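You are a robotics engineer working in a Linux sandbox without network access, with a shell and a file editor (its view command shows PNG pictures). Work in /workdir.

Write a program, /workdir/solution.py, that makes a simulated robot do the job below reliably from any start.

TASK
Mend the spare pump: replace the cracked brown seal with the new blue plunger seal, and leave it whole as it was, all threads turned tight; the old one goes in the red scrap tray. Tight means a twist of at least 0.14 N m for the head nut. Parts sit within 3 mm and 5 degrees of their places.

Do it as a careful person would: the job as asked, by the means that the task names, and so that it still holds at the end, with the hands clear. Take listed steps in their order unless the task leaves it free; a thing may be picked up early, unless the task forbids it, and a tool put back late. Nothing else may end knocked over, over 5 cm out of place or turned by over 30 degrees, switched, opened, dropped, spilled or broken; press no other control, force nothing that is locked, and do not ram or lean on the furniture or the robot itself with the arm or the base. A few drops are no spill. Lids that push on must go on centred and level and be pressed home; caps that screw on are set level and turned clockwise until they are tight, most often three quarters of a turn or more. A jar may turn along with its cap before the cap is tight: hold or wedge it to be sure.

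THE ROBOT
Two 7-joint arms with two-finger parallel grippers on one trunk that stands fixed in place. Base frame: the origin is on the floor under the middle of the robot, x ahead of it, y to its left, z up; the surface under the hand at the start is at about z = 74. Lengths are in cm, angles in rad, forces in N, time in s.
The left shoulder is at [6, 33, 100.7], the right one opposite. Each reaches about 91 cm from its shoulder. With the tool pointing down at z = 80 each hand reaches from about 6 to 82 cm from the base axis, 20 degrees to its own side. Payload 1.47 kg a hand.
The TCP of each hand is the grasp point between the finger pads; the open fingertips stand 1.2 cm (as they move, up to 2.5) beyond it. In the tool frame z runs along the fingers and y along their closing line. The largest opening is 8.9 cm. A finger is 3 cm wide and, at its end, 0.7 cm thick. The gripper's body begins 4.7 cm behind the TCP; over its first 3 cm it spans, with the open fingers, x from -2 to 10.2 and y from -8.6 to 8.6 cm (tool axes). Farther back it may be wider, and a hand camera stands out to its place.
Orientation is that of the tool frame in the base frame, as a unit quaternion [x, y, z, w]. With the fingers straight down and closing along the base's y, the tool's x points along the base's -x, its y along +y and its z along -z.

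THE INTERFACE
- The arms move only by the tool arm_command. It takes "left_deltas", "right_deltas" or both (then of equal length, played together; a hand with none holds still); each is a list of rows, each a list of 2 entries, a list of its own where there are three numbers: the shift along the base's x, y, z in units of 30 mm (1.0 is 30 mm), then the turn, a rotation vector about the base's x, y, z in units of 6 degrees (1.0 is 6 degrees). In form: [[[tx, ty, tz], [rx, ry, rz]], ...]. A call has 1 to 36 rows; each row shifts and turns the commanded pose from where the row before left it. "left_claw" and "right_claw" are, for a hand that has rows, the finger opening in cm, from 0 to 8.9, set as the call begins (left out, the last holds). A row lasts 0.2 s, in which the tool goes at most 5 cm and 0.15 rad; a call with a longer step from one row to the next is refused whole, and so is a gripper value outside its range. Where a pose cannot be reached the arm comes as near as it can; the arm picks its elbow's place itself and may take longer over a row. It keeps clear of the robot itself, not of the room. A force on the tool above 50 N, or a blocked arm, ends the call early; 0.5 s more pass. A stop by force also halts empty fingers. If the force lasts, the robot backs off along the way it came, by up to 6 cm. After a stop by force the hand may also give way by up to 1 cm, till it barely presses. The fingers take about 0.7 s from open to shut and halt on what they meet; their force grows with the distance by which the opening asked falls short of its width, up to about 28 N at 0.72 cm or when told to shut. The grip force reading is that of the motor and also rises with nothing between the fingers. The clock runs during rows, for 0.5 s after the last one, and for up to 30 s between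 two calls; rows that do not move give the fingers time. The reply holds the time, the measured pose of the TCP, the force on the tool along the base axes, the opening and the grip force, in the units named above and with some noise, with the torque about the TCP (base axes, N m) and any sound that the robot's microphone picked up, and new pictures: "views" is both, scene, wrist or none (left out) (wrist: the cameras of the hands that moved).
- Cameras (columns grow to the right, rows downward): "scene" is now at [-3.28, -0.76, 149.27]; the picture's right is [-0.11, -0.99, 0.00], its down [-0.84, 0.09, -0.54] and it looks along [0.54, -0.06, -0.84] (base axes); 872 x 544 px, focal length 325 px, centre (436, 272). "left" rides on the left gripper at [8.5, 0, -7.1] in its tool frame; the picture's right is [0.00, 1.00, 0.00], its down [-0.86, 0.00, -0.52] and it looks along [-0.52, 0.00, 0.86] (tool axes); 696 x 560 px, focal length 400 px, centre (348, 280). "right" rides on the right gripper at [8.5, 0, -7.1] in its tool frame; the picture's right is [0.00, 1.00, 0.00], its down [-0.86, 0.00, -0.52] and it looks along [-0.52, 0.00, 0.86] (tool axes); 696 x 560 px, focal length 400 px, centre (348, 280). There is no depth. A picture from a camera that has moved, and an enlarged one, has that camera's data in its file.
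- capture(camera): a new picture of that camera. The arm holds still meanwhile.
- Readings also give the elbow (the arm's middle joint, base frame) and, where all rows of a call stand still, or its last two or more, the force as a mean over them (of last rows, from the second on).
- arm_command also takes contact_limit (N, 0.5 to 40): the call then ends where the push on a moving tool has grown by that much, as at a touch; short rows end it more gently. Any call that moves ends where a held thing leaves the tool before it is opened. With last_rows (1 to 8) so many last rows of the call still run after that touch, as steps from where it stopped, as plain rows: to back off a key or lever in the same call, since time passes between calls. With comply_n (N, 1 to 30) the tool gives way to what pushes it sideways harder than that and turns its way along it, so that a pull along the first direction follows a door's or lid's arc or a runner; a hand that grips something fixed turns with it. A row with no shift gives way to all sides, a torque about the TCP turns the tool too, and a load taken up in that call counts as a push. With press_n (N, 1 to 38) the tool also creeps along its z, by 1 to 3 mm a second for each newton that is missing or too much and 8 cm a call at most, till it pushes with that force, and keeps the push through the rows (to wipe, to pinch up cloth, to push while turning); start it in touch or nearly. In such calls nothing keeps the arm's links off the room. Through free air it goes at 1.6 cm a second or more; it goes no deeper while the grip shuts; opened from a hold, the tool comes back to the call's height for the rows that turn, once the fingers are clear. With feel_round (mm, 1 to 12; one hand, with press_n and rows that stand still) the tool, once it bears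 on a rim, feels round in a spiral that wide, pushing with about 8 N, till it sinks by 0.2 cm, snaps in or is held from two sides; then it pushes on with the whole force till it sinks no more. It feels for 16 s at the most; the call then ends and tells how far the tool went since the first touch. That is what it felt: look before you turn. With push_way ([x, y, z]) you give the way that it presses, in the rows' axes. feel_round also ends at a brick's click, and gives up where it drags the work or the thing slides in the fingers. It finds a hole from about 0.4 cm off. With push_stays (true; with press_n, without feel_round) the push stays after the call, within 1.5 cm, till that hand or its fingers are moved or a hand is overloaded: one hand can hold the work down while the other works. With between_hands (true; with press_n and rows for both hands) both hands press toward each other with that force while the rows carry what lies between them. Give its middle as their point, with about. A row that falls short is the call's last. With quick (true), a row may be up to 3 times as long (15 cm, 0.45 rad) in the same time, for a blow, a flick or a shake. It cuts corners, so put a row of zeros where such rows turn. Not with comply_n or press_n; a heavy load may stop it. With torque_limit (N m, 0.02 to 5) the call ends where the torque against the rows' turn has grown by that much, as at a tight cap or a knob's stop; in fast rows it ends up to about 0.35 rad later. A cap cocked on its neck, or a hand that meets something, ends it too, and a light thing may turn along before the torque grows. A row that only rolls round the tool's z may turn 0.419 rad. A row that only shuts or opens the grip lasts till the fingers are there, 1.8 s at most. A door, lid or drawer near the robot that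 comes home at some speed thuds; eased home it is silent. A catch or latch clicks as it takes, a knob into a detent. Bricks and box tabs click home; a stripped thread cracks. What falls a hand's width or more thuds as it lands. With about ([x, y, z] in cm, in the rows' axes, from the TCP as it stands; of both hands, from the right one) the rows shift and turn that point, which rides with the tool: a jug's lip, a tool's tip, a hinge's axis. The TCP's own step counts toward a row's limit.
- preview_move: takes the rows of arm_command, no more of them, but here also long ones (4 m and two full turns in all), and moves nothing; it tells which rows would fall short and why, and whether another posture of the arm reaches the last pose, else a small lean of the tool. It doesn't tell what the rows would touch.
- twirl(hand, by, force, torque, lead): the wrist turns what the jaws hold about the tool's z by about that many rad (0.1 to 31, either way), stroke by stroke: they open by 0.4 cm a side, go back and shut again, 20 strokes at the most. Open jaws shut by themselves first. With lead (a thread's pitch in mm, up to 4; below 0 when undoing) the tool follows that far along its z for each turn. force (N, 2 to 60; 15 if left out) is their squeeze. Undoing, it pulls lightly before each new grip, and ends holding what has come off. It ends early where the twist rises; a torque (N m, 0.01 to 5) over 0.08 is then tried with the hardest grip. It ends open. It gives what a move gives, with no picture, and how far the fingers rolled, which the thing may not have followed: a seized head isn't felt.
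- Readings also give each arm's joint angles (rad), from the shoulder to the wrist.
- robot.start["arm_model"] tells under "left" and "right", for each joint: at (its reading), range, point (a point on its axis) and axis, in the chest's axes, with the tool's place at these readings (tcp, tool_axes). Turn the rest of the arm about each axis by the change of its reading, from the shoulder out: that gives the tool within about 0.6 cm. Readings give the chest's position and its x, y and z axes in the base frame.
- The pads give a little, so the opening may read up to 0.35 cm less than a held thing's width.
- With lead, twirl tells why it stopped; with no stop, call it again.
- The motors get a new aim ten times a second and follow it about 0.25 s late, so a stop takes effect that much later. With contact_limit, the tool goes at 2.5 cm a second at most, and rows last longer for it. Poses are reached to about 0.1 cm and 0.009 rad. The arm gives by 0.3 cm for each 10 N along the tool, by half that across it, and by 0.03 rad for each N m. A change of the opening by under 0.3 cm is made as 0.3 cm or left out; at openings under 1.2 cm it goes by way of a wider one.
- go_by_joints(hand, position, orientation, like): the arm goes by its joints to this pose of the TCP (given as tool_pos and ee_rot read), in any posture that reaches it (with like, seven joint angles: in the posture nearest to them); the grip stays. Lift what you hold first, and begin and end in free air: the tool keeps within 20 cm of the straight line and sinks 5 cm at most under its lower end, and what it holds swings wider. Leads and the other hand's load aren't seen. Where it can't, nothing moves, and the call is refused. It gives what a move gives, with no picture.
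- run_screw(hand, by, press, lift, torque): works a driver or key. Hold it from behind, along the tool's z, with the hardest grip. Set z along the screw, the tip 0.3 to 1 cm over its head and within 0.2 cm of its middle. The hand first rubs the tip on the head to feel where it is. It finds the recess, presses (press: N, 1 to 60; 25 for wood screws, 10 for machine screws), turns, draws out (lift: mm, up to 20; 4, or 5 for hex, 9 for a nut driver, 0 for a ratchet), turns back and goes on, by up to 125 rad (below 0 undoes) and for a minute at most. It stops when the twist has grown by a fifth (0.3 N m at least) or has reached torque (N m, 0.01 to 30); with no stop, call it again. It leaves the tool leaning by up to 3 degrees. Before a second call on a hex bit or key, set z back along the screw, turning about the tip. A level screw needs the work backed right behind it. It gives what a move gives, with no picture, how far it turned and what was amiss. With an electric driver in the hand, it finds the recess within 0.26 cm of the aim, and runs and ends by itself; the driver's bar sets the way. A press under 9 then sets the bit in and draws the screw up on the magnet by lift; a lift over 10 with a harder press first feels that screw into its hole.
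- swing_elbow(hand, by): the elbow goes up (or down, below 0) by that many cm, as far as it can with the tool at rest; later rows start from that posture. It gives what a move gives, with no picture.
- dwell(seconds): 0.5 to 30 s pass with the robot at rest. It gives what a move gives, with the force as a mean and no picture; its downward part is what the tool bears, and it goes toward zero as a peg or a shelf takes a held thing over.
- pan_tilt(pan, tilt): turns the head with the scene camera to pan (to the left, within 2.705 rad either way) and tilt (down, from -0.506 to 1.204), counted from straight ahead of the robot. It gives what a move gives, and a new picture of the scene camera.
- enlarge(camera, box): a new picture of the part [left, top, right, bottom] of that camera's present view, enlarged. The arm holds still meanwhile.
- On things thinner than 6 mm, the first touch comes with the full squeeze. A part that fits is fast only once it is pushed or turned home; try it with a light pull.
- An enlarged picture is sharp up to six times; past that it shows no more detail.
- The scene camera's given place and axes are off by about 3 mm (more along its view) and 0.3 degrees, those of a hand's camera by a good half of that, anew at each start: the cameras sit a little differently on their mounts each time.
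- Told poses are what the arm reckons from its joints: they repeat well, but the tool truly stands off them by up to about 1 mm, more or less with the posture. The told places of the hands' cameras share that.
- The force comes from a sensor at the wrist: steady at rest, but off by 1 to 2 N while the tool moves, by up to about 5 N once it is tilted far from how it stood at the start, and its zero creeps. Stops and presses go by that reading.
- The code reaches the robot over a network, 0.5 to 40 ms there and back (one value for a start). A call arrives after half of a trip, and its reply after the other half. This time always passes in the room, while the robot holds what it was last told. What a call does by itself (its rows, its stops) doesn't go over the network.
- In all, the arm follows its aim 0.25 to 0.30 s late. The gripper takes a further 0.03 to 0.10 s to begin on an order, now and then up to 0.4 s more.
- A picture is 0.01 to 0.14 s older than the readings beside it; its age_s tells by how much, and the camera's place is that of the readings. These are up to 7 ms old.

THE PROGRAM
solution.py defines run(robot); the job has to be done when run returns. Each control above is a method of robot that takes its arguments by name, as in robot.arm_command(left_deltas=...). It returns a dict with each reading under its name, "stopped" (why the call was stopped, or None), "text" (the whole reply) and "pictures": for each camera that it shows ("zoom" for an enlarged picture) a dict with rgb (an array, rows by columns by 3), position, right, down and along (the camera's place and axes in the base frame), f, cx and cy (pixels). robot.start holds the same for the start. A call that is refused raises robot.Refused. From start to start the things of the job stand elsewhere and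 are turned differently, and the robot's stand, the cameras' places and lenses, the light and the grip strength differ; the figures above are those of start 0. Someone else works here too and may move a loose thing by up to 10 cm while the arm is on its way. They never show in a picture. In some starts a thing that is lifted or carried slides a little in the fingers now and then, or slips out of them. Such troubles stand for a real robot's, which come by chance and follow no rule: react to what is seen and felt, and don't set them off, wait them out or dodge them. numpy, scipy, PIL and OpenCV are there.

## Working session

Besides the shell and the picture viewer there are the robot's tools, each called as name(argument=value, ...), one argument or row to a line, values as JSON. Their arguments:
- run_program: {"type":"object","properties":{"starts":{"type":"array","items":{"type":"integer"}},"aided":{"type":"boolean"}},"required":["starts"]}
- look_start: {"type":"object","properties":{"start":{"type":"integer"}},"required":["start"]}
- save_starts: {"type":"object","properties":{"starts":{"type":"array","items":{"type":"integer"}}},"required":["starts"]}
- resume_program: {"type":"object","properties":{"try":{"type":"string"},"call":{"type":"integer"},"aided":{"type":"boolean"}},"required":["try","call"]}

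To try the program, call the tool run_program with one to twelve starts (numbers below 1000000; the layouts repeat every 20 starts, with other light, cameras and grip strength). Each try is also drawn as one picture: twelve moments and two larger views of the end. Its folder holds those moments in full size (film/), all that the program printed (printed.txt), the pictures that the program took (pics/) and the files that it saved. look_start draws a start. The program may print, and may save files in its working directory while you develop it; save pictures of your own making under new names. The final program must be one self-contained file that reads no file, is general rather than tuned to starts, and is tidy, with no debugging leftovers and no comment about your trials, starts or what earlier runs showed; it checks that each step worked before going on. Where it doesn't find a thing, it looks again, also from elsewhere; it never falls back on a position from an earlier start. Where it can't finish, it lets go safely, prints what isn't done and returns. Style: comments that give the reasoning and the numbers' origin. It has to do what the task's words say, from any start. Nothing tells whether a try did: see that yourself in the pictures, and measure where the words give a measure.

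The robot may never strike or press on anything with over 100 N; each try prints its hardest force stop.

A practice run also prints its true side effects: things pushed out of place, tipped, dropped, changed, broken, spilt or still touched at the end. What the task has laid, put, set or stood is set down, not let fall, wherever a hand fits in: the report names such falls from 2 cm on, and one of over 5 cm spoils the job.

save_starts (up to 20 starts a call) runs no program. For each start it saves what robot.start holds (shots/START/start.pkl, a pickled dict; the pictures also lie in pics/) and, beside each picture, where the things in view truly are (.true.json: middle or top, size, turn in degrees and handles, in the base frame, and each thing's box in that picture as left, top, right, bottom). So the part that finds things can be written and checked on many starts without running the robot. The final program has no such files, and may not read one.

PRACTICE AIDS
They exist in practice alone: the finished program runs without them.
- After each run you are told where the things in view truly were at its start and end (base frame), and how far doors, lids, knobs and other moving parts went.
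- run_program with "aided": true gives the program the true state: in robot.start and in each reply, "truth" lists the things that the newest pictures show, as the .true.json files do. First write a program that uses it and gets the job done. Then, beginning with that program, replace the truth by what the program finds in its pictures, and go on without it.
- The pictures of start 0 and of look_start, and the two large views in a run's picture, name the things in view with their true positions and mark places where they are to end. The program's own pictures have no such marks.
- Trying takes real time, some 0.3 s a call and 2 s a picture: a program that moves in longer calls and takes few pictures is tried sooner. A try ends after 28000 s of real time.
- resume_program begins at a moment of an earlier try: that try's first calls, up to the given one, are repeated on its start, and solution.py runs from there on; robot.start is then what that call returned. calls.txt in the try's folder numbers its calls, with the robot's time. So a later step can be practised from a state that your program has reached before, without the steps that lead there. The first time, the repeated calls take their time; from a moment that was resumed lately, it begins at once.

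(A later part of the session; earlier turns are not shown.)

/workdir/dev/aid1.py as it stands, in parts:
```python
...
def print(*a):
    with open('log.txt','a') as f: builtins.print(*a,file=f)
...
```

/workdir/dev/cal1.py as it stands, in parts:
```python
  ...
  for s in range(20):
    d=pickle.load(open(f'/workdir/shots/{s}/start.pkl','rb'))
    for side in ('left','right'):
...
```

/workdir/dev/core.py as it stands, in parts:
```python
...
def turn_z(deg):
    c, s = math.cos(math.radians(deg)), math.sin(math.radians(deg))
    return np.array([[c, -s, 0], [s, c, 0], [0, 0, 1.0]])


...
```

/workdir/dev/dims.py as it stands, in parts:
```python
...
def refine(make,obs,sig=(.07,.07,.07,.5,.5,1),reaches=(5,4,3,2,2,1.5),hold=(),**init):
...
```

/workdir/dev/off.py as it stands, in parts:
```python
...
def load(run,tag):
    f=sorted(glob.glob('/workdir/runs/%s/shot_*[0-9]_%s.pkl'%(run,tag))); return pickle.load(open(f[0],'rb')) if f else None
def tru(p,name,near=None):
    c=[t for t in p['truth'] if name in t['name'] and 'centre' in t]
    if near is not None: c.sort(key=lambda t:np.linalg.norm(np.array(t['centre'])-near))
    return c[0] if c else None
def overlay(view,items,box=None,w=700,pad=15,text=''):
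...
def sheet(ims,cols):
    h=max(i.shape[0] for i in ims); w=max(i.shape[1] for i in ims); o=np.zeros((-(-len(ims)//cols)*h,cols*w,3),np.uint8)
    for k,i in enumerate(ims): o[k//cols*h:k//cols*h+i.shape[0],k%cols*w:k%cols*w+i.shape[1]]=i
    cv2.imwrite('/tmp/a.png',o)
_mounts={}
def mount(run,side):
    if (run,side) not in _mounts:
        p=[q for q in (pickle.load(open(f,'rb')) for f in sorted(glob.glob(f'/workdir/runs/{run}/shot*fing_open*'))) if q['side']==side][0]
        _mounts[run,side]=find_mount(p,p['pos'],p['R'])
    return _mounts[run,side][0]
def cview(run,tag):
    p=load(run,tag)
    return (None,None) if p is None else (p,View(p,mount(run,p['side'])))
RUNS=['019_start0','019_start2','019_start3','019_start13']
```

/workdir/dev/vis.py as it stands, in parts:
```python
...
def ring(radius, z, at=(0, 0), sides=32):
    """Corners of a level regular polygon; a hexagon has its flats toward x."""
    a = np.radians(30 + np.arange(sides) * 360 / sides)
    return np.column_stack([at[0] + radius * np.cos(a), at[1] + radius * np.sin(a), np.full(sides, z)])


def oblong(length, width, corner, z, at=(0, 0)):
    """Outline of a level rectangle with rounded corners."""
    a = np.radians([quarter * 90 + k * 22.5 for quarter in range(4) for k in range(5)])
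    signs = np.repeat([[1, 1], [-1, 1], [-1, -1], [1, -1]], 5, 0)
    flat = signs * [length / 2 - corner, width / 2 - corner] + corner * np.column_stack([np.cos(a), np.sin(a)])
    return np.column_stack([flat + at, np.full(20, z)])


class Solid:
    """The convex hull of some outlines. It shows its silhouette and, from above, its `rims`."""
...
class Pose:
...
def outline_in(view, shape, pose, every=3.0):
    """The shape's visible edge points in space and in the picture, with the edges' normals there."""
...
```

```bash
cd /workdir; cat dev/off.py; cat dev/dims.py; cat /tmp/t5.py; cat dev/aid1.py
```

```text
# offline helpers
import sys,pickle,glob
sys.path.insert(0,'/workdir/dev')
import os
PIXEL_HALF=0.5
DEBUG=0
for _f in os.environ.get('PARTS','core vis shapes').split(): exec(open('/workdir/dev/%s.py'%_f).read())
np.set_printoptions(precision=3,suppress=True,linewidth=150)
def load(run,tag):
    f=sorted(glob.glob('/workdir/runs/%s/shot_*[0-9]_%s.pkl'%(run,tag))); return pickle.load(open(f[0],'rb')) if f else None
def tru(p,name,near=None):
    c=[t for t in p['truth'] if name in t['name'] and 'centre' in t]
    if near is not None: c.sort(key=lambda t:np.linalg.norm(np.array(t['centre'])-near))
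    return c[0] if c else None
def overlay(view,items,box=None,w=700,pad=15,text=''):
    px=[outline_in(view,s,p)[1] for s,p in items]
    if box is None:
        a=np.concatenate(px); c=(a.min(0)+a.max(0))/2; h=(a.max(0)-a.min(0)).max()/2+pad; box=[c[0]-h,c[1]-h,c[0]+h,c[1]+h]
    k=w/(box[2]-box[0]); M=np.array([[k,0,-k*box[0]],[0,k,-k*box[1]]])
    im=cv2.warpAffine(view.rgb.astype(np.uint8)[:,:,::-1],M,(w,int(k*(box[3]-box[1])+.5)),flags=cv2.INTER_CUBIC)
    for a in px:
        for q in a: cv2.circle(im,tuple(((q-box[:2])*k*8).round().astype(int).tolist()),8,(255,0,255),-1,cv2.LINE_AA,3)
    cv2.putText(im,text,(3,14),0,0.45,(0,255,255),1)
    return im
def sheet(ims,cols):
    h=max(i.shape[0] for i in ims); w=max(i.shape[1] for i in ims); o=np.zeros((-(-len(ims)//cols)*h,cols*w,3),np.uint8)
    for k,i in enumerate(ims): o[k//cols*h:k//cols*h+i.shape[0],k%cols*w:k%cols*w+i.shape[1]]=i
    cv2.imwrite('/tmp/a.png',o)
_mounts={}
def mount(run,side):
    if (run,side) not in _mounts:
        p=[q for q in (pickle.load(open(f,'rb')) for f in sorted(glob.glob(f'/workdir/runs/{run}/shot*fing_open*'))) if q['side']==side][0]
        _mounts[run,side]=find_mount(p,p['pos'],p['R'])
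    return _mounts[run,side][0]
def cview(run,tag):
    p=load(run,tag)
    return (None,None) if p is None else (p,View(p,mount(run,p['side'])))
RUNS=['019_start0','019_start2','019_start3','019_start13']
exec(open('/workdir/dev/off.py').read())
import inspect
def segdist(view,shape,pose,q,n):
    S=np.concatenate([p.segments((view.eye-pose.at)@pose.R) for p in shape]); S=view.project(pose.place(S.reshape(-1,3))).reshape(-1,2,2)
    a=S[:,0]; d=S[:,1]-a; L2=(d*d).sum(1)+1e-12
    t=(((q[:,None]-a)*d).sum(2)/L2).clip(0,1); e=q[:,None]-a-t[...,None]*d
    par=abs((n[:,None]*d).sum(2))/np.sqrt(L2)
    k=((e*e).sum(2)+(par>.6)*100).argmin(1); return (e[np.arange(len(q)),k]*n).sum(1)
def refine(make,obs,sig=(.07,.07,.07,.5,.5,1),reaches=(5,4,3,2,2,1.5),hold=(),**init):
    P={k:v.default for k,v in inspect.signature(make).parameters.items()}; P.update(init); names=[k for k in P if k not in hold]
    D=np.array([P[k] for k in names],float); D0=D.copy(); M=np.zeros((len(obs),6)); sg=np.array(sig)
    mk=lambda D: make(**{**P,**dict(zip(names,D))})
    ps=lambda i,m: Pose(obs[i][1].at+m[:3],Rotation.from_rotvec(m[3:],degrees=True).as_matrix()@obs[i][1].R)
    for reach in reaches:
        sh=mk(D); shs=[mk(D+1e-3*e) for e in np.eye(len(D))]; N=len(D)+M.size; H=np.zeros((N,N)); b=np.zeros(N); ms=[]
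        for i,(v,_) in enumerate(obs):
            po=ps(i,M[i]); X,px,n=outline_in(v,sh,po); g,st=nearest_edges(v,px,n,reach); ok=st>0; q=(px+g[:,None]*n)[ok]; n=n[ok]
            r=segdist(v,sh,po,q,n); ms.append((abs(g[ok])<1).sum()/len(g))
            J=np.array([(segdist(v,s,po,q,n)-r)/1e-3 for s in shs]+[(segdist(v,sh,ps(i,M[i]+1e-3*e),q,n)-r)/1e-3 for e in np.eye(6)]).T
            w=np.minimum(1,st[ok]/.2)/(1+(r/(.3*reach))**2)**2*(abs(J).max(1)<1.5*v.f/4); ix=np.r_[:len(D),len(D)+6*i:len(D)+6*i+6]
            H[np.ix_(ix,ix)]+=(J.T*w)@J; b[ix]-=(J.T*w)@r; H[ix[-6:],ix[-6:]]+=1/sg**2; b[ix[-6:]]-=M[i]/sg**2
        H[range(len(D)),range(len(D))]+=400
        x=np.linalg.solve(H,b); D=D+x[:len(D)]; M=M+x[len(D):].reshape(-1,6)
    print(make.__name__,dict(zip(names,D.round(3).tolist())),'match',np.round([min(ms),np.mean(ms)],2),'offs',M[:,:3].mean(0),M[:,:3].std(0))
    return mk(D),[ps(i,M[i]) for i in range(len(obs))]
exec(open('/workdir/dev/dims.py').read())
def coll(tags,name,dz=0,runs=RUNS,f=None):
    o=[]
    for run in runs:
        for tag in tags.split():
            p,v=cview(run,tag)
            if p is None: continue
            t=tru(p,name,p['pos'])
            if t is None or t['tilt']>1 or ('up' in tag and np.linalg.norm(t['centre']-p['pos'])>6): continue
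            c=np.array(t['centre'])+[0,0,dz]
            o.append((v,Pose(f(c) if f else c,turn_z(t['yaw']))))
    return o
ims=[]
def do(make,o,show=(0,),**k):
    sh,ps=refine(make,o,**k)
    for i in show: ims.append(overlay(o[i][0],[(sh,ps[i])],w=380))
do(nut_shape,coll('nut0_over nut1_over nut0_low nutb0_see nutb1_see nut1_up','nut'),(2,))
do(seal_shape,coll('blue_see blue_high_see','blue',.05))
do(seal_shape,coll('brown_up brown_carried','brown',.0))
do(head_shape,coll('stack_up stack_low stack_see','pump head',.75),(1,2))
do(case_shape,coll('stack_up stack_low','seal case',3.6))
do(wrench_shape,coll('wr_up wr_back','wrench',-5.15,RUNS[:2]),(0,1),hold=('drop',))
sheet(ims,4)
import pickle
DEBUG=2
import builtins
def print(*a):
    with open('log.txt','a') as f: builtins.print(*a,file=f)
class Aid:
    def __init__(s,robot):
        s.robot=robot; rd=dict(robot.start); s.rd=rd
        s.L=Hand(robot,'left',rd); s.R=Hand(robot,'right',rd); s.n=0; s.known={}
        s.T=robot.start['truth']
    def shot(s,h,tag,cam=None,box=None):
        cam=cam or h.side
        r=s.robot.capture(camera=cam) if box is None else s.robot.enlarge(camera=cam,box=box)
        p=dict(list(r['pictures'].values())[0]); p.update(tag=tag,cam=cam,truth=r.get('truth'),pos=h.pos,R=h.R,opening=h.opening,side=h.side)
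        pickle.dump(p,open('shot_%03d_%s.pkl'%(s.n,tag),'wb')); s.n+=1
        s.T=r['truth']; return s.T
    def find(s,name,near=None):
        c=[dict(t,centre=t.get('centre') or t['top'],tilt=t.get('tilt',0)) for t in s.T if name in t['name']]
        if not c: return None
        if near is not None: c.sort(key=lambda t:np.linalg.norm(np.array(t['centre'])[:len(near)]-near))
        return c[0]
    def held(s,h,name,tag):
        s.shot(h,tag); t=s.find(name,h.pos)
        if t is None: print(tag,'NOT SEEN',h.opening); return None
        rel=h.R.T@(np.array(t['centre'])-h.pos)
        print('%-14s t %.0f rel'%(tag,s.rd['time_s']),rel.round(2),'yaw',round(wrap(t['yaw']-h.yaw),0),'tilt',t['tilt'],'open',h.opening,'F',h.force)
        return rel
    def seek(s,h,name,guess,z,yaw,claw,tag):
        p=np.array(guess[:2],float)
        for i in range(3):
            h.go([p[0],p[1],z],yaw,claw=claw); s.shot(h,tag+'_see')
            t=s.find(name,p)
            if t is None: print(tag,'not in view'); h.go([p[0],p[1],104]); s.shot(h,tag+'_wide'); t=s.find(name,p)
            q=np.array(t['centre'][:2])
            if np.linalg.norm(q-p)<0.4: return t
            print('MOVED',tag,p,q,t['yaw'],t['tilt'],'t',s.rd['time_s']); p=q
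        return t
def run(robot):
    A=Aid(robot); L,R=A.L,A.R
    P=np.array(A.find('seal case')['centre'][:2])
    L.go([25,45,110],60); R.go([25,-45,110],-60)
    robot.pan_tilt(pan=0,tilt=0.95); A.shot(L,'scene',cam='scene')
    blue=A.find('blue'); tray=A.find('red scrap'); print(P,blue and blue['centre'],tray['centre'])
    park=np.array([P[0]-4,P[1]+24]); np_=[np.array([P[0]-16,P[1]+20]),np.array([P[0]-16,P[1]+26])]
    L.go([park[0]-6,park[1],95],90,claw=8.9); A.shot(L,'fing_open'); L.claw(0); A.shot(L,'fing_shut'); L.claw(8.9)
    L.go([P[0],P[1]+6,104],90); A.shot(L,'pump_high')
    L.go([P[0],P[1]+1,94],90,exact=True); A.shot(L,'pump')
    studs=[P+[0,5.6],P-[0,5.6]]
    for k,S in enumerate(studs):
        L.go([*S,93],60,claw=2.6,exact=True); A.shot(L,'nut%d_over'%k)
        L.go([*S,89.75],60,pace=1,exact=True)
        for i in range(5):
            r=L.twirl(by=-31,lead=-1.25,force=20)
            if r['stopped']: break
        print('undo',i,r['stopped'],L.pos,L.yaw,L.opening)
        A.held(L,'nut','nut%d_off'%k)
        L.go([*S,94],pace=1); A.held(L,'nut','nut%d_up'%k)
        L.go([*np_[k],94],90); A.held(L,'nut','nut%d_carried'%k)
        L.go([*np_[k],78],90); A.held(L,'nut','nut%d_low'%k)
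        L.go([*np_[k],76.3],pace=0.15,touch=3); z=L.pos[2]; L.claw(3); L.go([*np_[k],82]); A.held(L,'nut','nut%d_parked'%k); L.go([*np_[k],94])
    L.go([*P,94],90,claw=6.5); A.shot(L,'pump_nonuts')
    L.go([*P,84.9],90,pace=2,exact=True); L.claw(0); A.held(L,'seal case','stack_gripped')
    L.go([*P,94],pace=0.7); A.held(L,'seal case','stack_up'); A.held(L,'pump head','stack_up_head')
    L.go([*park,94],90,pace=2); A.held(L,'seal case','stack_carried')
    L.go([*park,78.5],90,pace=2); A.held(L,'seal case','stack_low')
    L.go([*park,76.5],pace=0.15,touch=6); L.claw(6.5); L.go([*park,86]); A.held(L,'seal case','stack_parked');L.go([*park,94])
    L.go([P[0],P[1]+3,93],90,claw=8.9); A.shot(L,'open_pump')
    B=np.array(A.find('brown')['centre'][:2]); print('brown',B-P)
    L.go([*B,89],90,claw=4,exact=True); A.shot(L,'brown_over')
    L.go([*B,84.5],90,pace=1,exact=True); L.claw(0); A.held(L,'brown','brown_gripped')
    L.go([*B,93],pace=1); A.held(L,'brown','brown_up')
    t=A.seek(L,'red scrap',tray['centre'],93,90,None,'tray'); C=np.array(t['centre'][:2]); A.held(L,'brown','brown_carried')
    L.go([*C,82]); t=A.seek(L,'red scrap',C,82,90,None,'tray_low'); C=np.array(t['centre'][:2]); A.held(L,'brown','brown_low')
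    L.go([*C,78]); L.go([*C,76.5],pace=0.15,touch=3); L.claw(4); L.go([*C,86]); A.held(L,'brown','brown_left'); L.go([*C,94])
    t=A.seek(L,'blue',blue['centre'],94,90,4,'blue_high'); t=A.seek(L,'blue',t['centre'],82,90,4,'blue'); N=np.array(t['centre'][:2])
    L.go([*N,76.7],90,pace=1.5,exact=True); L.claw(1.95); A.held(L,'blue','blue_gripped')
    L.go([*N,93],pace=2); A.held(L,'blue','blue_up')
    L.go([*B,93],90,pace=2); A.held(L,'blue','blue_carried')
    L.go([*B,87],90,exact=True); A.held(L,'blue','blue_over')
    for i in range(3):
        if not L.go([*B,84.55],pace=0.1,touch=4): break
    A.held(L,'blue','blue_on'); L.claw(4); L.go([*B,89]); A.held(L,'blue','blue_left'); L.go([P[0],P[1]+3,93],claw=8.9); A.shot(L,'open_pump2')
    t=A.seek(L,'seal case',park,94,90,6.5,'stack_high'); t=A.seek(L,'seal case',t['centre'],86,90,6.5,'stack'); K=np.array(t['centre'][:2])
    L.go([*K,77.1],t['yaw']+180,pace=2,exact=True); L.claw(0); A.held(L,'seal case','stack2_gripped')
    L.go([*K,94],pace=2); A.held(L,'seal case','stack2_up')
    L.go([*P,94],90,pace=2); L.go([*P,92],exact=True); rel=A.held(L,'seal case','stack2_over')
    L.go([*P,83.4+6.8],exact=True,tip=rel)
    print('stack down',L.shift([0,0,-7.5],pace=0.25,touch=6),L.pos,L.force); A.held(L,'seal case','stack2_down')
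    L.claw(6.5); L.go([*P,94]); A.held(L,'pump head','stack2_left')
    for k,S in enumerate(studs):
        t=A.seek(L,'nut',np_[k],94,90,3,'nutb%d_high'%k); t=A.seek(L,'nut',t['centre'],82,90,3,'nutb%d'%k); K=np.array(t['centre'][:2])
        L.go([*K,76.7],90+wrap(t['yaw']+30-90,60),pace=1.5,exact=True); L.claw(0); A.held(L,'nut','nutb%d_gripped'%k)
        L.go([*K,94]); A.held(L,'nut','nutb%d_up'%k)
        L.go([*S,94],90); L.go([*S,91.5],exact=True); A.held(L,'nut','nutb%d_over'%k)
        print('nut down',L.shift([0,0,-2],pace=0.08,touch=3),L.pos)
        for i in range(5):
            r=L.twirl(by=31,lead=1.25,force=20,torque=0.1)
            if r['stopped']: break
        print('do up',i,r['stopped'],L.pos,L.yaw,L.opening)
        L.go([*S,94],claw=2.6); A.held(L,'nut','nutb%d_left'%k)
    L.go([P[0],P[1]+1,94],90,claw=8.9); A.shot(L,'pump_whole'); nuts=[A.find('nut',S) for S in studs]
    L.go([25,45,108],60)
    W=np.array([P[0]+.5,P[1]-33,83.9])
    R.go([P[0]-16,-36,97],-90,claw=8.9); A.shot(R,'fing_open'); R.claw(0); A.shot(R,'fing_shut'); R.claw(8.9)
    R.go([W[0],W[1],96],-180); A.shot(R,'wrench_high180'); R.go([W[0],W[1]+5,94],-270); A.shot(R,'wrench_high'); print(A.find('wrench'))
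    Z=attitude(-270,40)[:,2]
    R.go(W-5*Z+[0,0,4],-270,40,claw=4); R.go(W-5*Z); A.shot(R,'wrench_near'); R.go(W-Z,pace=1,exact=True); R.claw(0); A.held(R,'wrench','wr_gripped')
    tip=R.R.T@(np.array([W[0],W[1],74.4])-R.pos); home=R.pos
    R.shift([0,0,17],pace=1); A.held(R,'wrench','wr_up')
    for k,S in enumerate(studs):
        y=-270+wrap(nuts[k]['yaw']+180-90+20,60)-20
        R.go([*S,92],y,40,tip=tip,pace=2); R.go([*S,89.3],tip=tip,exact=True); A.held(R,'wrench','wr%d_over'%k)
        R.rest(); T0=R.torque-np.cross(R.R@tip/100,R.force)
        R.go([*S,86.8],tip=tip,pace=0.1,touch=4); e=R.pos+R.R@tip; print('socket',e.round(2),y); A.held(R,'wrench','wr%d_on'%k)
        o=[]
        for i in range(10):
            R.go(e,R.yaw-5,tip=tip); T=R.torque-np.cross(R.R@tip/100,R.force)-T0; o.append(round(T[2],2))
            if T[2]>0.35: break
        print(o); R.go(e,R.yaw+4,tip=tip); R.go([*S,92],tip=tip,pace=1); A.held(R,'wrench','wr%d_off'%k)
    R.go(home+[0,0,17],-270,40,pace=2); R.go(home+[0,0,5],exact=True); A.held(R,'wrench','wr_back')
    print(R.go(home-[0,0,.3],pace=0.3,touch=4),R.pos-home); R.claw(4); R.go(R.pos-5*Z); A.held(R,'wrench','wr_left'); R.shift([0,0,12])
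```

```bash
cd /workdir; sed -i "s/            o.append((v,Pose(f(c) if f else c,turn_z(t\['yaw'\]))))/            if np.linalg.norm(c-p['pos'])>22 or not v.shows(c[None])[0]: continue\n            o.append((v,Pose(f(c) if f else c,turn_z(t['yaw']))))/" /tmp/t5.py; time python3 /tmp/t5.py
```

```text
nut_shape {'r': 0.758, 'h': 0.796, 'bore': 0.42} match [0.33 0.8 ] offs [ 0.02  -0.014 -0.005] [0.037 0.029 0.032]
seal_shape {'r': 1.088, 'h': 0.49, 'bore': 0.627, 'bevel': -0.012} match [0.79 0.92] offs [ 0.017 -0.002 -0.005] [0.055 0.049 0.032]
seal_shape {'r': 1.06, 'h': 0.547, 'bore': 0.657, 'bevel': -0.003} match [0.67 0.69] offs [ 0.014 -0.009 -0.009] [0.03  0.024 0.039]
head_shape {'l': 13.267, 'w': 3.191, 'corner': 0.3, 'bevel': 0.03, 'cap': 1.015, 'caph': 0.422, 'hole': 0.487, 'span': 5.643} match [0.39 0.68] offs [0.019 0.026 0.033] [0.027 0.03  0.023]
case_shape {'l': 13.553, 'w': 4.278, 'corner': 0.372} match [0.25 0.49] offs [ 0.018 -0.041 -0.019] [0.021 0.051 0.024]
wrench_shape {'l': 8.024, 'w': 1.601, 'round_': 0.319, 'r': 1.107, 'h': 2.567, 'shaft': 0.43, 'cone': 3.312} match [0.16 0.27] offs [ 0.029  0.009 -0.002] [0.028 0.016 0.021]
real	0m22.571s
user	0m22.299s
sys	0m0.365s
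```

View /tmp/a.png

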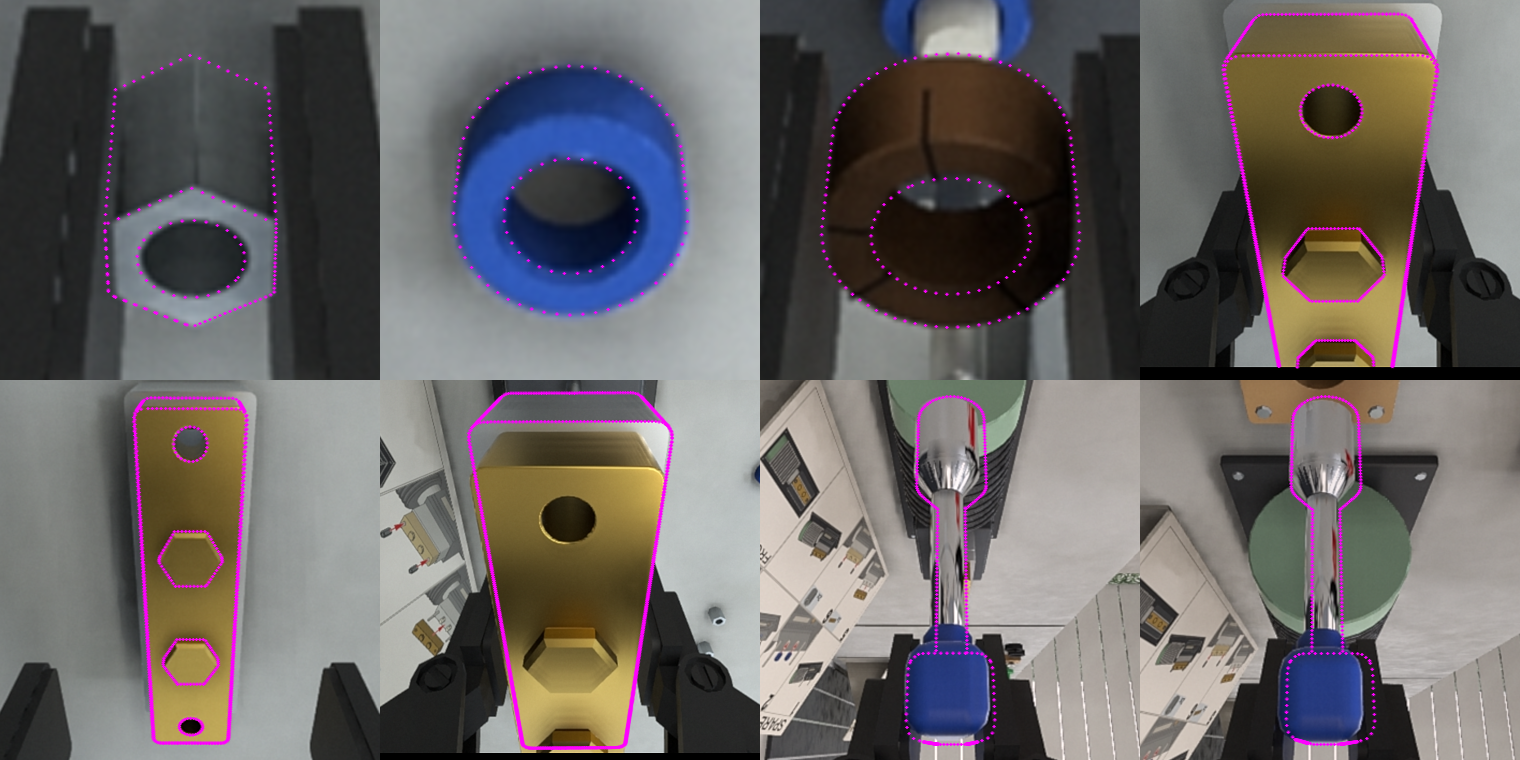

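```bash
cd /workdir; ls runs | tr '\n' ' '; ls runs/017_start0; grep -h -i -o ".\{0,80\}fall short.\{0,200\}" runs/02*/printed.txt runs/01*/printed.txt | sort | uniq -c | sort -rn | head -5; python3 - <<'E'
import json,glob
for s in range(20):
    T=json.load(open(glob.glob(f'/workdir/shots/{s}/pics/*scene*.true.json')[0]))
    T=T if isinstance(T,list) else T.get('things',T)
    if s==0:
        for t in T: print({k:v for k,v in t.items() if k!='box'})
E
```

```text
002_start0 003_start0 004_start0 005_start0 006_start0 007_start0 008_start0 009_start0 010_start0 011_start0 012_start1 012_start12 012_start4 012_start7 013_start3 014_start3 015_start3 015_start7 016_start8 017_start0 017_start10 017_start13 017_start15 017_start2 017_start3 018_start0 018_start10 018_start13 018_start15 018_start2 018_start3 019_start0 019_start13 019_start2 019_start3 020_start13 021_start0 calls.txt
film
film.png
pics
printed.txt
shot_000_scene.pkl
solution.py
      1 right hand would fall short: row 2 (row 2: the arm is stretched; short by 53.9 cm and 0.0 rad; no clear posture reaches the last pose from here) dict_keys(['stopped', 'text', 'right hand would fall short', 'truth', 'pictures'])
      1 left hand would fall short: row 9, 10 (row 9: joint 1 at its end (1 is at the shoulder); short by 1.4 cm and 0.0 rad; another posture of the arm reaches the last pose)
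      1 (40, 'right hand would fall short: row 1 (row 1: the arm is stretched; short by 0.2 cm and 0.454 rad; no clear postu')
      1 (30, 'right hand would fall short: row 1 (row 1: the arm is stretched; short by 0.3 cm and 0.279 rad; no clear postu')
      1 (20, 'right hand would fall short: row 1 (row 1: the arm is stretched; short by 0.0 cm and 0.105 rad; no clear postu')
{'name': 'blue plunger seal', 'centre': [39.6, 17.8, 74.5], 'size': [2.2, 2.1, 1.1], 'yaw': -154.0, 'tilt': 0, 'foot_top_z': [74.0, 75.1]}
{'name': 'seal case', 'centre': [56.5, 15.0, 83.4], 'size': [13.6, 4.2, 3.2], 'yaw': -90.0, 'tilt': 0, 'foot_top_z': [81.8, 85.0]}
{'name': 'brass pump head', 'centre': [56.5, 15.0, 86.2], 'size': [13.2, 3.2, 2.5], 'yaw': -90.0, 'tilt': 0, 'foot_top_z': [85.0, 87.5]}
{'name': 'head nut', 'centre': [56.5, 20.6, 87.8], 'size': [1.3, 1.5, 1.6], 'yaw': -90.0, 'tilt': 0, 'foot_top_z': [87.0, 88.6]}
{'name': 'head nut', 'centre': [56.5, 9.4, 87.8], 'size': [1.3, 1.5, 1.6], 'yaw': -90.0, 'tilt': 0, 'foot_top_z': [87.0, 88.6]}
{'name': 'red scrap tray', 'top': [39.8, -14.2, 74.4], 'size': [11.0, 9.0], 'yaw': -171.0}
{'name': 'tee socket wrench', 'centre': [57.0, -18.0, 79.5], 'size': [8.0, 2.2, 10.3], 'yaw': -90.0, 'tilt': 0, 'foot_top_z': [74.4, 84.7]}
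{'name': 'red scrap tray', 'centre': [39.8, -14.2, 75.3], 'size': [12.0, 10.0, 2.6], 'yaw': -171.0, 'tilt': 0, 'foot_top_z': [74.0, 76.6]}
```

```bash
cd /workdir; grep -h -i -E "preview|would|reach" runs/0*/printed.txt runs/02*/log.txt 2>/dev/null | cut -c1-200 | sed 's/[0-9.-]\+/N/g' | sort | uniq -c | sort -rn | head -8; cat dev/e16.py | head -40; python3 - <<'E'
exec(open('/workdir/dev/off.py').read())
ims=[]
for s in range(20):
    st=pickle.load(open(f'/workdir/shots/{s}/start.pkl','rb'))
    im=st['pictures']['scene']['rgb'][:,:,::-1][60:440,130:740].copy(); im=cv2.resize(im,(380,237),interpolation=cv2.INTER_AREA); cv2.putText(im,str(s),(3,14),0,0.5,(0,255,255),1); ims.append(im)
sheet(ims,4)
E
```

```text
     15 (N, 'every row is in reach')
      3 (N, 'right hand would fall short: row N (row N: the arm is stretched; short by N cm and N rad; no clear postu')
      2 every row is in reach
      2 (N, 'right hand would fall short: row N (row N: joint N at its end (N is at the shoulder); short by N cm and N')
      1 right hand would fall short: row N (row N: the arm is stretched; short by N cm and N rad; no clear posture reaches the last pose from here) dict_keys(['stopped', 'text', 'right hand would fall sh
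      1 left hand would fall short: row N, N (row N: joint N at its end (N is at the shoulder); short by N cm and N rad; another posture of the arm reaches the last pose)
DEBUG=0
def run(robot):
    rd=dict(robot.start); L=Hand(robot,'left',rd)
    J=lambda t='': print('  J',t,rd['time_s'],rd['left_joint angles'],rd['left_elbow'],L.pos,round(L.yaw))
    c=L.pos.copy(); Rc=attitude(0)
    def mv(d,n=1,yaw=0,still=2,**k):
        nonlocal c,Rc
        r=L.rows([[(np.array(d)/n/3).tolist(),[0,0,yaw/n/6]]]*n+[STILL]*still,**k); c=c+d; Rc=turn_z(yaw)@Rc
        return np.round((L.pos-c)*10,1), Rotation.from_matrix(L.R@Rc.T).as_rotvec(degrees=True).round(1)
    f=lambda e:'%s%s'%(e[0].tolist(),e[1].tolist())
    print(f(mv(np.array([50,38,95])-c,14,90))); J()
    print('down.3',*[f(mv([0,0,-.3])) for _ in range(6)])
    print('down1',*[f(mv([0,0,-1],2)) for _ in range(4)])
    print('touchmode',*[f(mv([0,0,-.5],5,still=0,contact_limit=4)) for _ in range(4)])
    print('yaw',*[f(mv([0,0,0],4,30)) for _ in range(4)])
    goal=c.copy(); o=[]
    for k in range(4):
        e=L.pos-goal; o.append((e*10).round(1).tolist()); mv(-e)
    print('correct',o)
    o=[]
    for k in range(6):
        e=L.pos-goal; o.append((e*10).round(1).tolist()); goal=goal-[0,0,.5]; mv(goal-L.pos,2)
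    print('correct while sinking',o)
    for by in (-15,40,40):
        r=L._note(robot.swing_elbow(hand='left',by=by)); J(by); print(f(mv([0,0,0])))
    print(r['text'][-300:])
```

View /tmp/a.png

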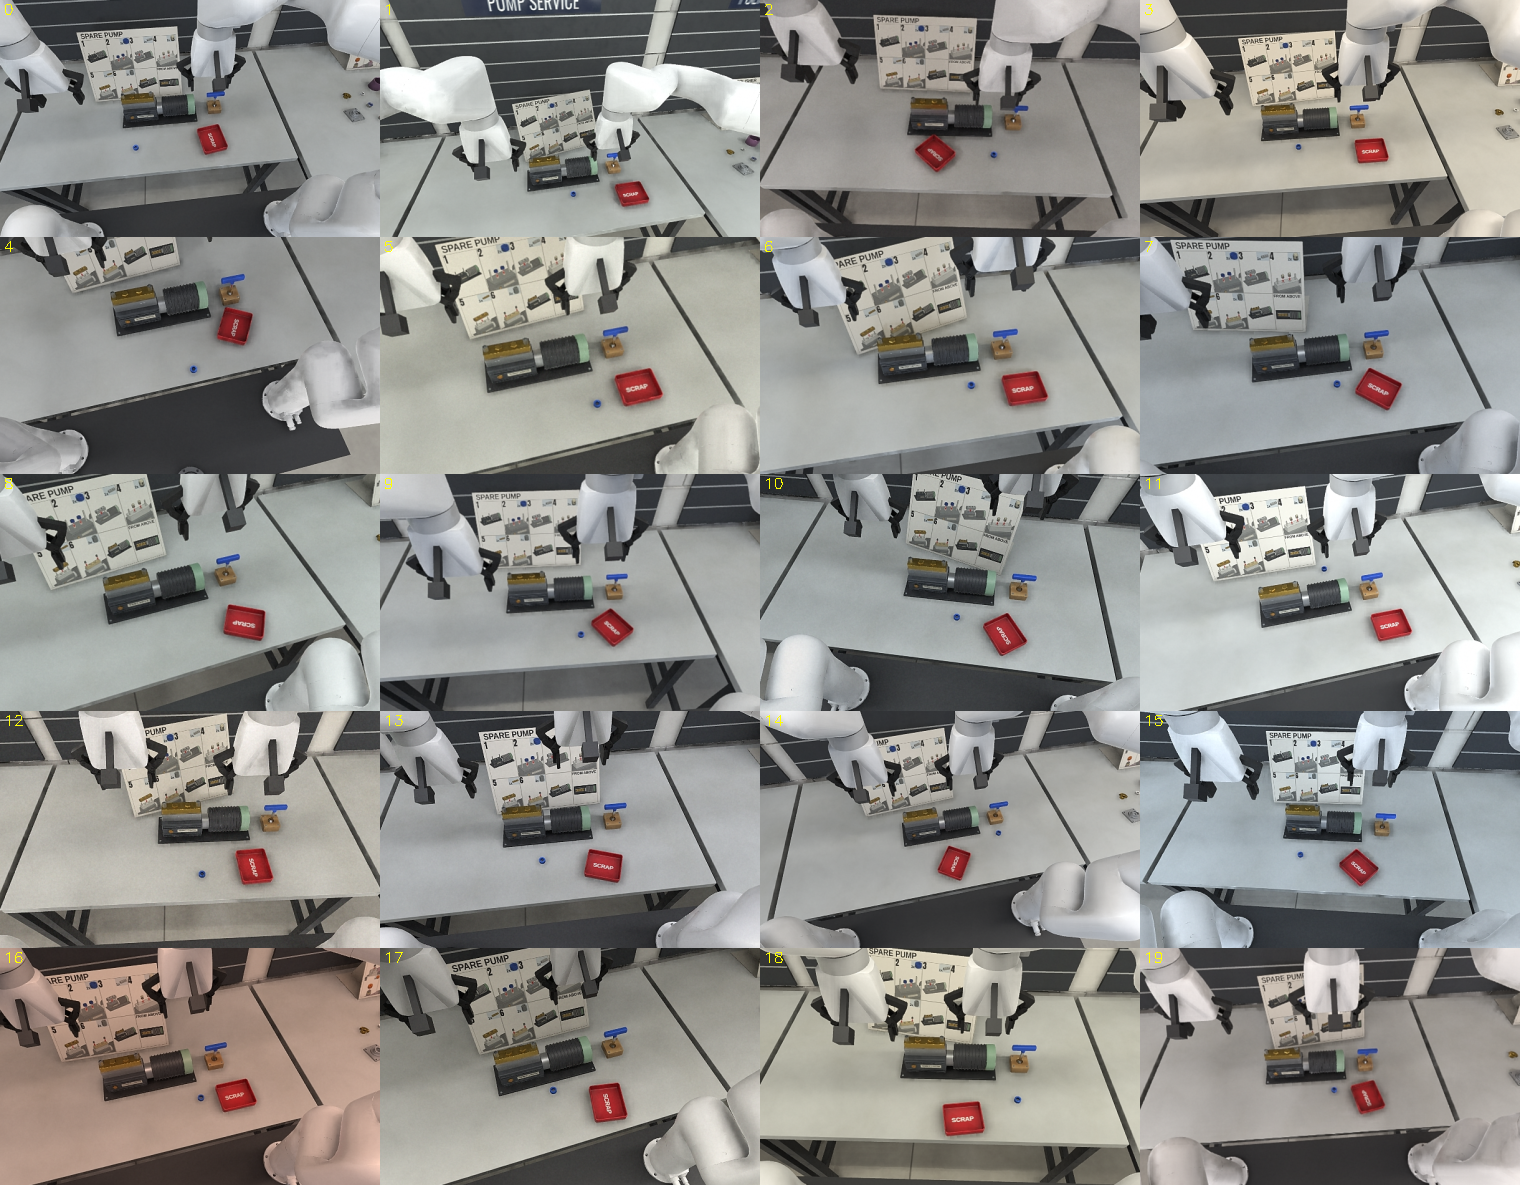

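```bash
cd /workdir; cat > /tmp/t6.py <<'E'
exec(open('/workdir/dev/off.py').read())
for run in RUNS:
    for side in ('left','right'):
        mount(run,side); m=_mounts[run,side]; print(run,side,m[0][0],Rotation.from_matrix(m[0][1]).as_rotvec(degrees=True),round(m[1],2))
def body():
    S=[]
    S.append(Solid(oblong(33,12,.2,-13,(7.5,0)),oblong(33,12,.2,-12.2,(7.5,0)),rims=[oblong(33,12,.2,-12.2,(7.5,0))]))
    S.append(Solid(oblong(15.2,8.2,.8,-12.2),oblong(15.2,8.2,.8,-5.2)))
    S.append(Solid(*[ring(4.5,x,(0,-7.5))[:,[2,0,1]] for x in (11,25)]))
    return S
def stand():
    return [Solid(oblong(6,6,.2,-.4),oblong(6,6,.2,3),rims=[oblong(6,6,.2,3)])]
ims=[]
run='019_start0'; P=Pose([56.5,15,87],turn_z(-90)); W=Pose([57,-18,74.4],turn_z(-90))
for tag in 'wrench_high180 wrench_high tray_see pump_high'.split():
    p,v=cview(run,tag)
    ims.append(overlay(v,[(body()+HEAD,P),(stand()+WRENCH,W)],box=[0,0,696,560],w=760))
sheet(ims,2)
E
python3 /tmp/t6.py
```

```text
019_start0 left [0.166 0.046 0.148] [ 0.104 -0.04   0.147] 0.62
019_start0 right [-0.001  0.04  -0.084] [ 0.033 -0.143 -0.037] 0.6
019_start2 left [ 0.039  0.134 -0.129] [-0.04   0.013 -0.455] 0.5
019_start2 right [-0.102 -0.083  0.212] [-0.058  0.066 -0.102] 0.63
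019_start3 left [-0.044 -0.198  0.409] [0.002 0.008 0.174] 0.64
019_start3 right [-0.105  0.092  0.178] [ 0.113 -0.108  0.045] 0.64
019_start13 left [-0.154 -0.201 -0.206] [-0.007 -0.062 -0.202] 0.62
019_start13 right [ 0.198 -0.097 -0.089] [ 0.083 -0.033 -0.128] 0.66
```

View /tmp/a.png

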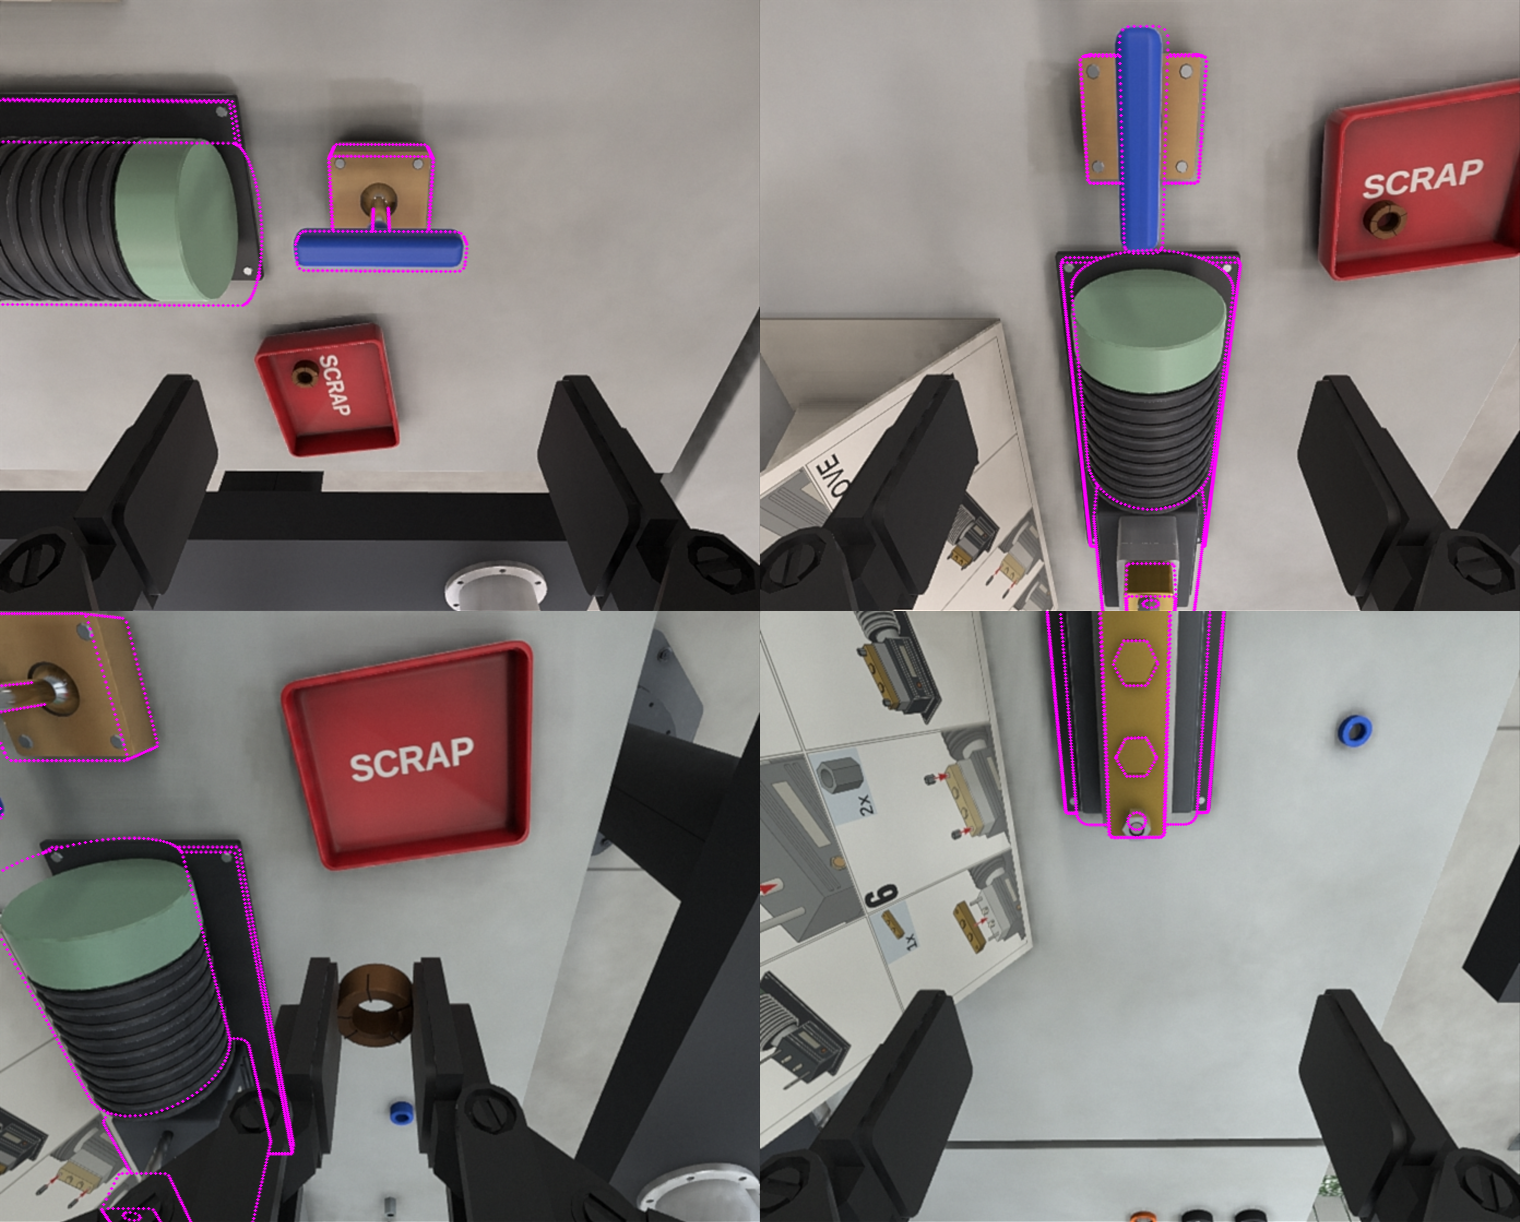

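```bash
cd /workdir; grep -E "brown|tray|MOVED|stop" runs/019_start0/log.txt | cut -c1-170 | head -20; cat > /tmp/t7.py <<'E'
exec(open('/workdir/dev/dims.py').read())
def body(p0=-9.,p1=24.3,pw=12.2,ph=-12.2,cl=15.2,cw=8.2,r=4.4,mz=-7.5,m0=11.,m1=23.4):
    top=oblong(p1-p0,pw,.1,ph,((p0+p1)/2,0))
    return [Solid(oblong(p1-p0,pw,.1,-13,((p0+p1)/2,0)),top,rims=[top]),Solid(oblong(cl,cw,.8,ph),oblong(cl,cw,.8,-5.2)),Solid(*[ring(r,x,(0,mz))[:,[2,0,1]] for x in (m0,m1)])]
def stand(l=6.,w=6.,h=3.4,hole=1.3):
    return [Solid(oblong(l,w,.2,0),oblong(l,w,.2,h),rims=[oblong(l,w,.2,h),ring(hole,h)])]
def tray(l=12.,w=10.,c=.6,h=2.6,t=.35):
    return [Solid(oblong(l,w,c,0),oblong(l,w,c,h),rims=[oblong(l,w,c,h),oblong(l-2*t,w-2*t,max(.05,c-t),h)])]
ob,os_,ot=[],[],[]
for run in RUNS:
    c=np.array(tru(load(run,'scene'),'seal case')['centre'])
    for tag in 'wrench_high180 wrench_high tray_see pump_high stack_high_see nutb0_high_see'.split():
        p,v=cview(run,tag)
        if p is None: continue
        P=Pose([c[0],c[1],87],turn_z(-90)); W=Pose([c[0]+.5,c[1]-33,74],turn_z(-90))
        if len(outline_in(v,body(),P)[0])>100: ob.append((v,P))
        if 'wrench' in tag: os_.append((v,W))
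        t=tru(p,'tray')
        if t and tag in('tray_see','wrench_high180'): ot.append((v,Pose([*t['centre'][:2],74],turn_z(t['yaw']))))
ims=[]
for make,o in ((body,ob),(stand,os_),(tray,ot)):
    sh,ps=refine(make,o,reaches=(10,8,6,5,4,3,2,2),sig=(.05,.05,.03,.1,.1,.5)); ims.append(overlay(o[0][0],[(sh,ps[0])],w=400))
sheet(ims,3)
E
python3 /tmp/t7.py
```

```text
   stop: stopped in row 11 (left hand): the force on the tool changed by as much as was asked; the commanded pose now l [40.45 34.96 76.78] 90 [ 0.  -0.3  0.5]
   stop: stopped in row 10 (left hand): the force on the tool changed by as much as was asked; the commanded pose now l [40.46 41.05 76.81] 90 [ 0.4 -0.3  0.4]
   stop: stopped in row 14 (left hand): the force on the tool changed by as much as was asked; the commanded pose now l [52.5  39.03 77.11] 90 [ 0.2 -0.5 -7.9]
brown [ 0.  -2.1]
brown_gripped  t 448 rel [0.05 0.02 2.09] yaw -180.0 tilt 0 open 2.07 F [ 0.2 -0.3  0.2]
brown_up       t 451 rel [0.09 0.01 2.09] yaw 180.0 tilt 0 open 2.07 F [ 0.2 -0.3 -0.1]
brown_carried  t 454 rel [0.06 0.02 2.04] yaw -180.0 tilt 0 open 2.07 F [ 0.4 -0.4  0.3]
brown_low      t 455 rel [ 0.09 -0.01  2.07] yaw 180.0 tilt 1 open 2.07 F [ 0.4  0.1 -0.2]
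brown_left     t 465 rel [ 0.03 -0.12 12.67] yaw -180.0 tilt 0 open 4.01 F [ 0.1 -0.3  0.2]
   stop: stopped in row 15 (left hand): the force on the tool changed by as much as was asked; the commanded pose now l [56.51 12.83 85.79] 90 [ 0.2 -0.3  0.2]
   stop: stopped in row 8 (left hand): the force on the tool changed by as much as was asked; the commanded pose now li [56.5  12.91 85.41] 90 [ 0.2 -0.6  0.2]
   stop: stopped in row 5 (left hand): the force on the tool changed by as much as was asked; the commanded pose now li [56.5  12.91 85.4 ] 90 [ 0.2 -0.4  0.2]
   stop: stopped in row 23 (left hand): the force on the tool changed by as much as was asked; the commanded pose now l [56.49 15.01 86.82] 90 [ 0.6 -1.9 -8.7]
stack down stopped in row 23 (left hand): the force on the tool changed by as much as was asked; the commanded pose now lies on the row's line, as far along as the tool g
   stop: stopped in row 13 (left hand): the force on the tool changed by as much as was asked; the commanded pose now l [56.51 20.61 90.53] 90 [ 0.5 -0.2  0.4]
nut down stopped in row 13 (left hand): the force on the tool changed by as much as was asked; the commanded pose now lies on the row's line, as far along as the tool got
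   stop: stopped in row 15 (left hand): the force on the tool changed by as much as was asked; the commanded pose now l [56.5   9.43 90.43] 90 [ 0.2 -0.5  0.9]
nut down stopped in row 15 (left hand): the force on the tool changed by as much as was asked; the commanded pose now lies on the row's line, as far along as the tool got
   stop: stopped in row 11 (right hand): the force on the tool changed by as much as was asked; the commanded pose now  [56.09  8.91 98.8 ] -307 [-0.3 -0.7 -0.5]
   stop: stopped in row 18 (right hand): the force on the tool changed by as much as was asked; the commanded pose now  [ 56.97 -18.65  84.73] -270 [-0.3 -0.3  0.1]
body {'p0': -8.989, 'p1': 24.483, 'pw': 12.329, 'ph': -12.347, 'cl': 15.219, 'cw': 7.674, 'r': 4.435, 'mz': -7.569, 'm0': 11.013, 'm1': 23.604} match [0.35 0.76] offs [ 0.072 -0.003  0.003] [0.069 0.096 0.037]
stand {'l': 5.994, 'w': 6.023, 'h': 2.729, 'hole': 1.18} match [0.39 0.74] offs [ 0.108 -0.037 -0.006] [0.086 0.115 0.007]
tray {'l': 11.997, 'w': 9.99, 'c': 0.781, 'h': 2.442, 't': 0.233} match [0.57 0.75] offs [0.01  0.031 0.007] [0.071 0.068 0.057]
```

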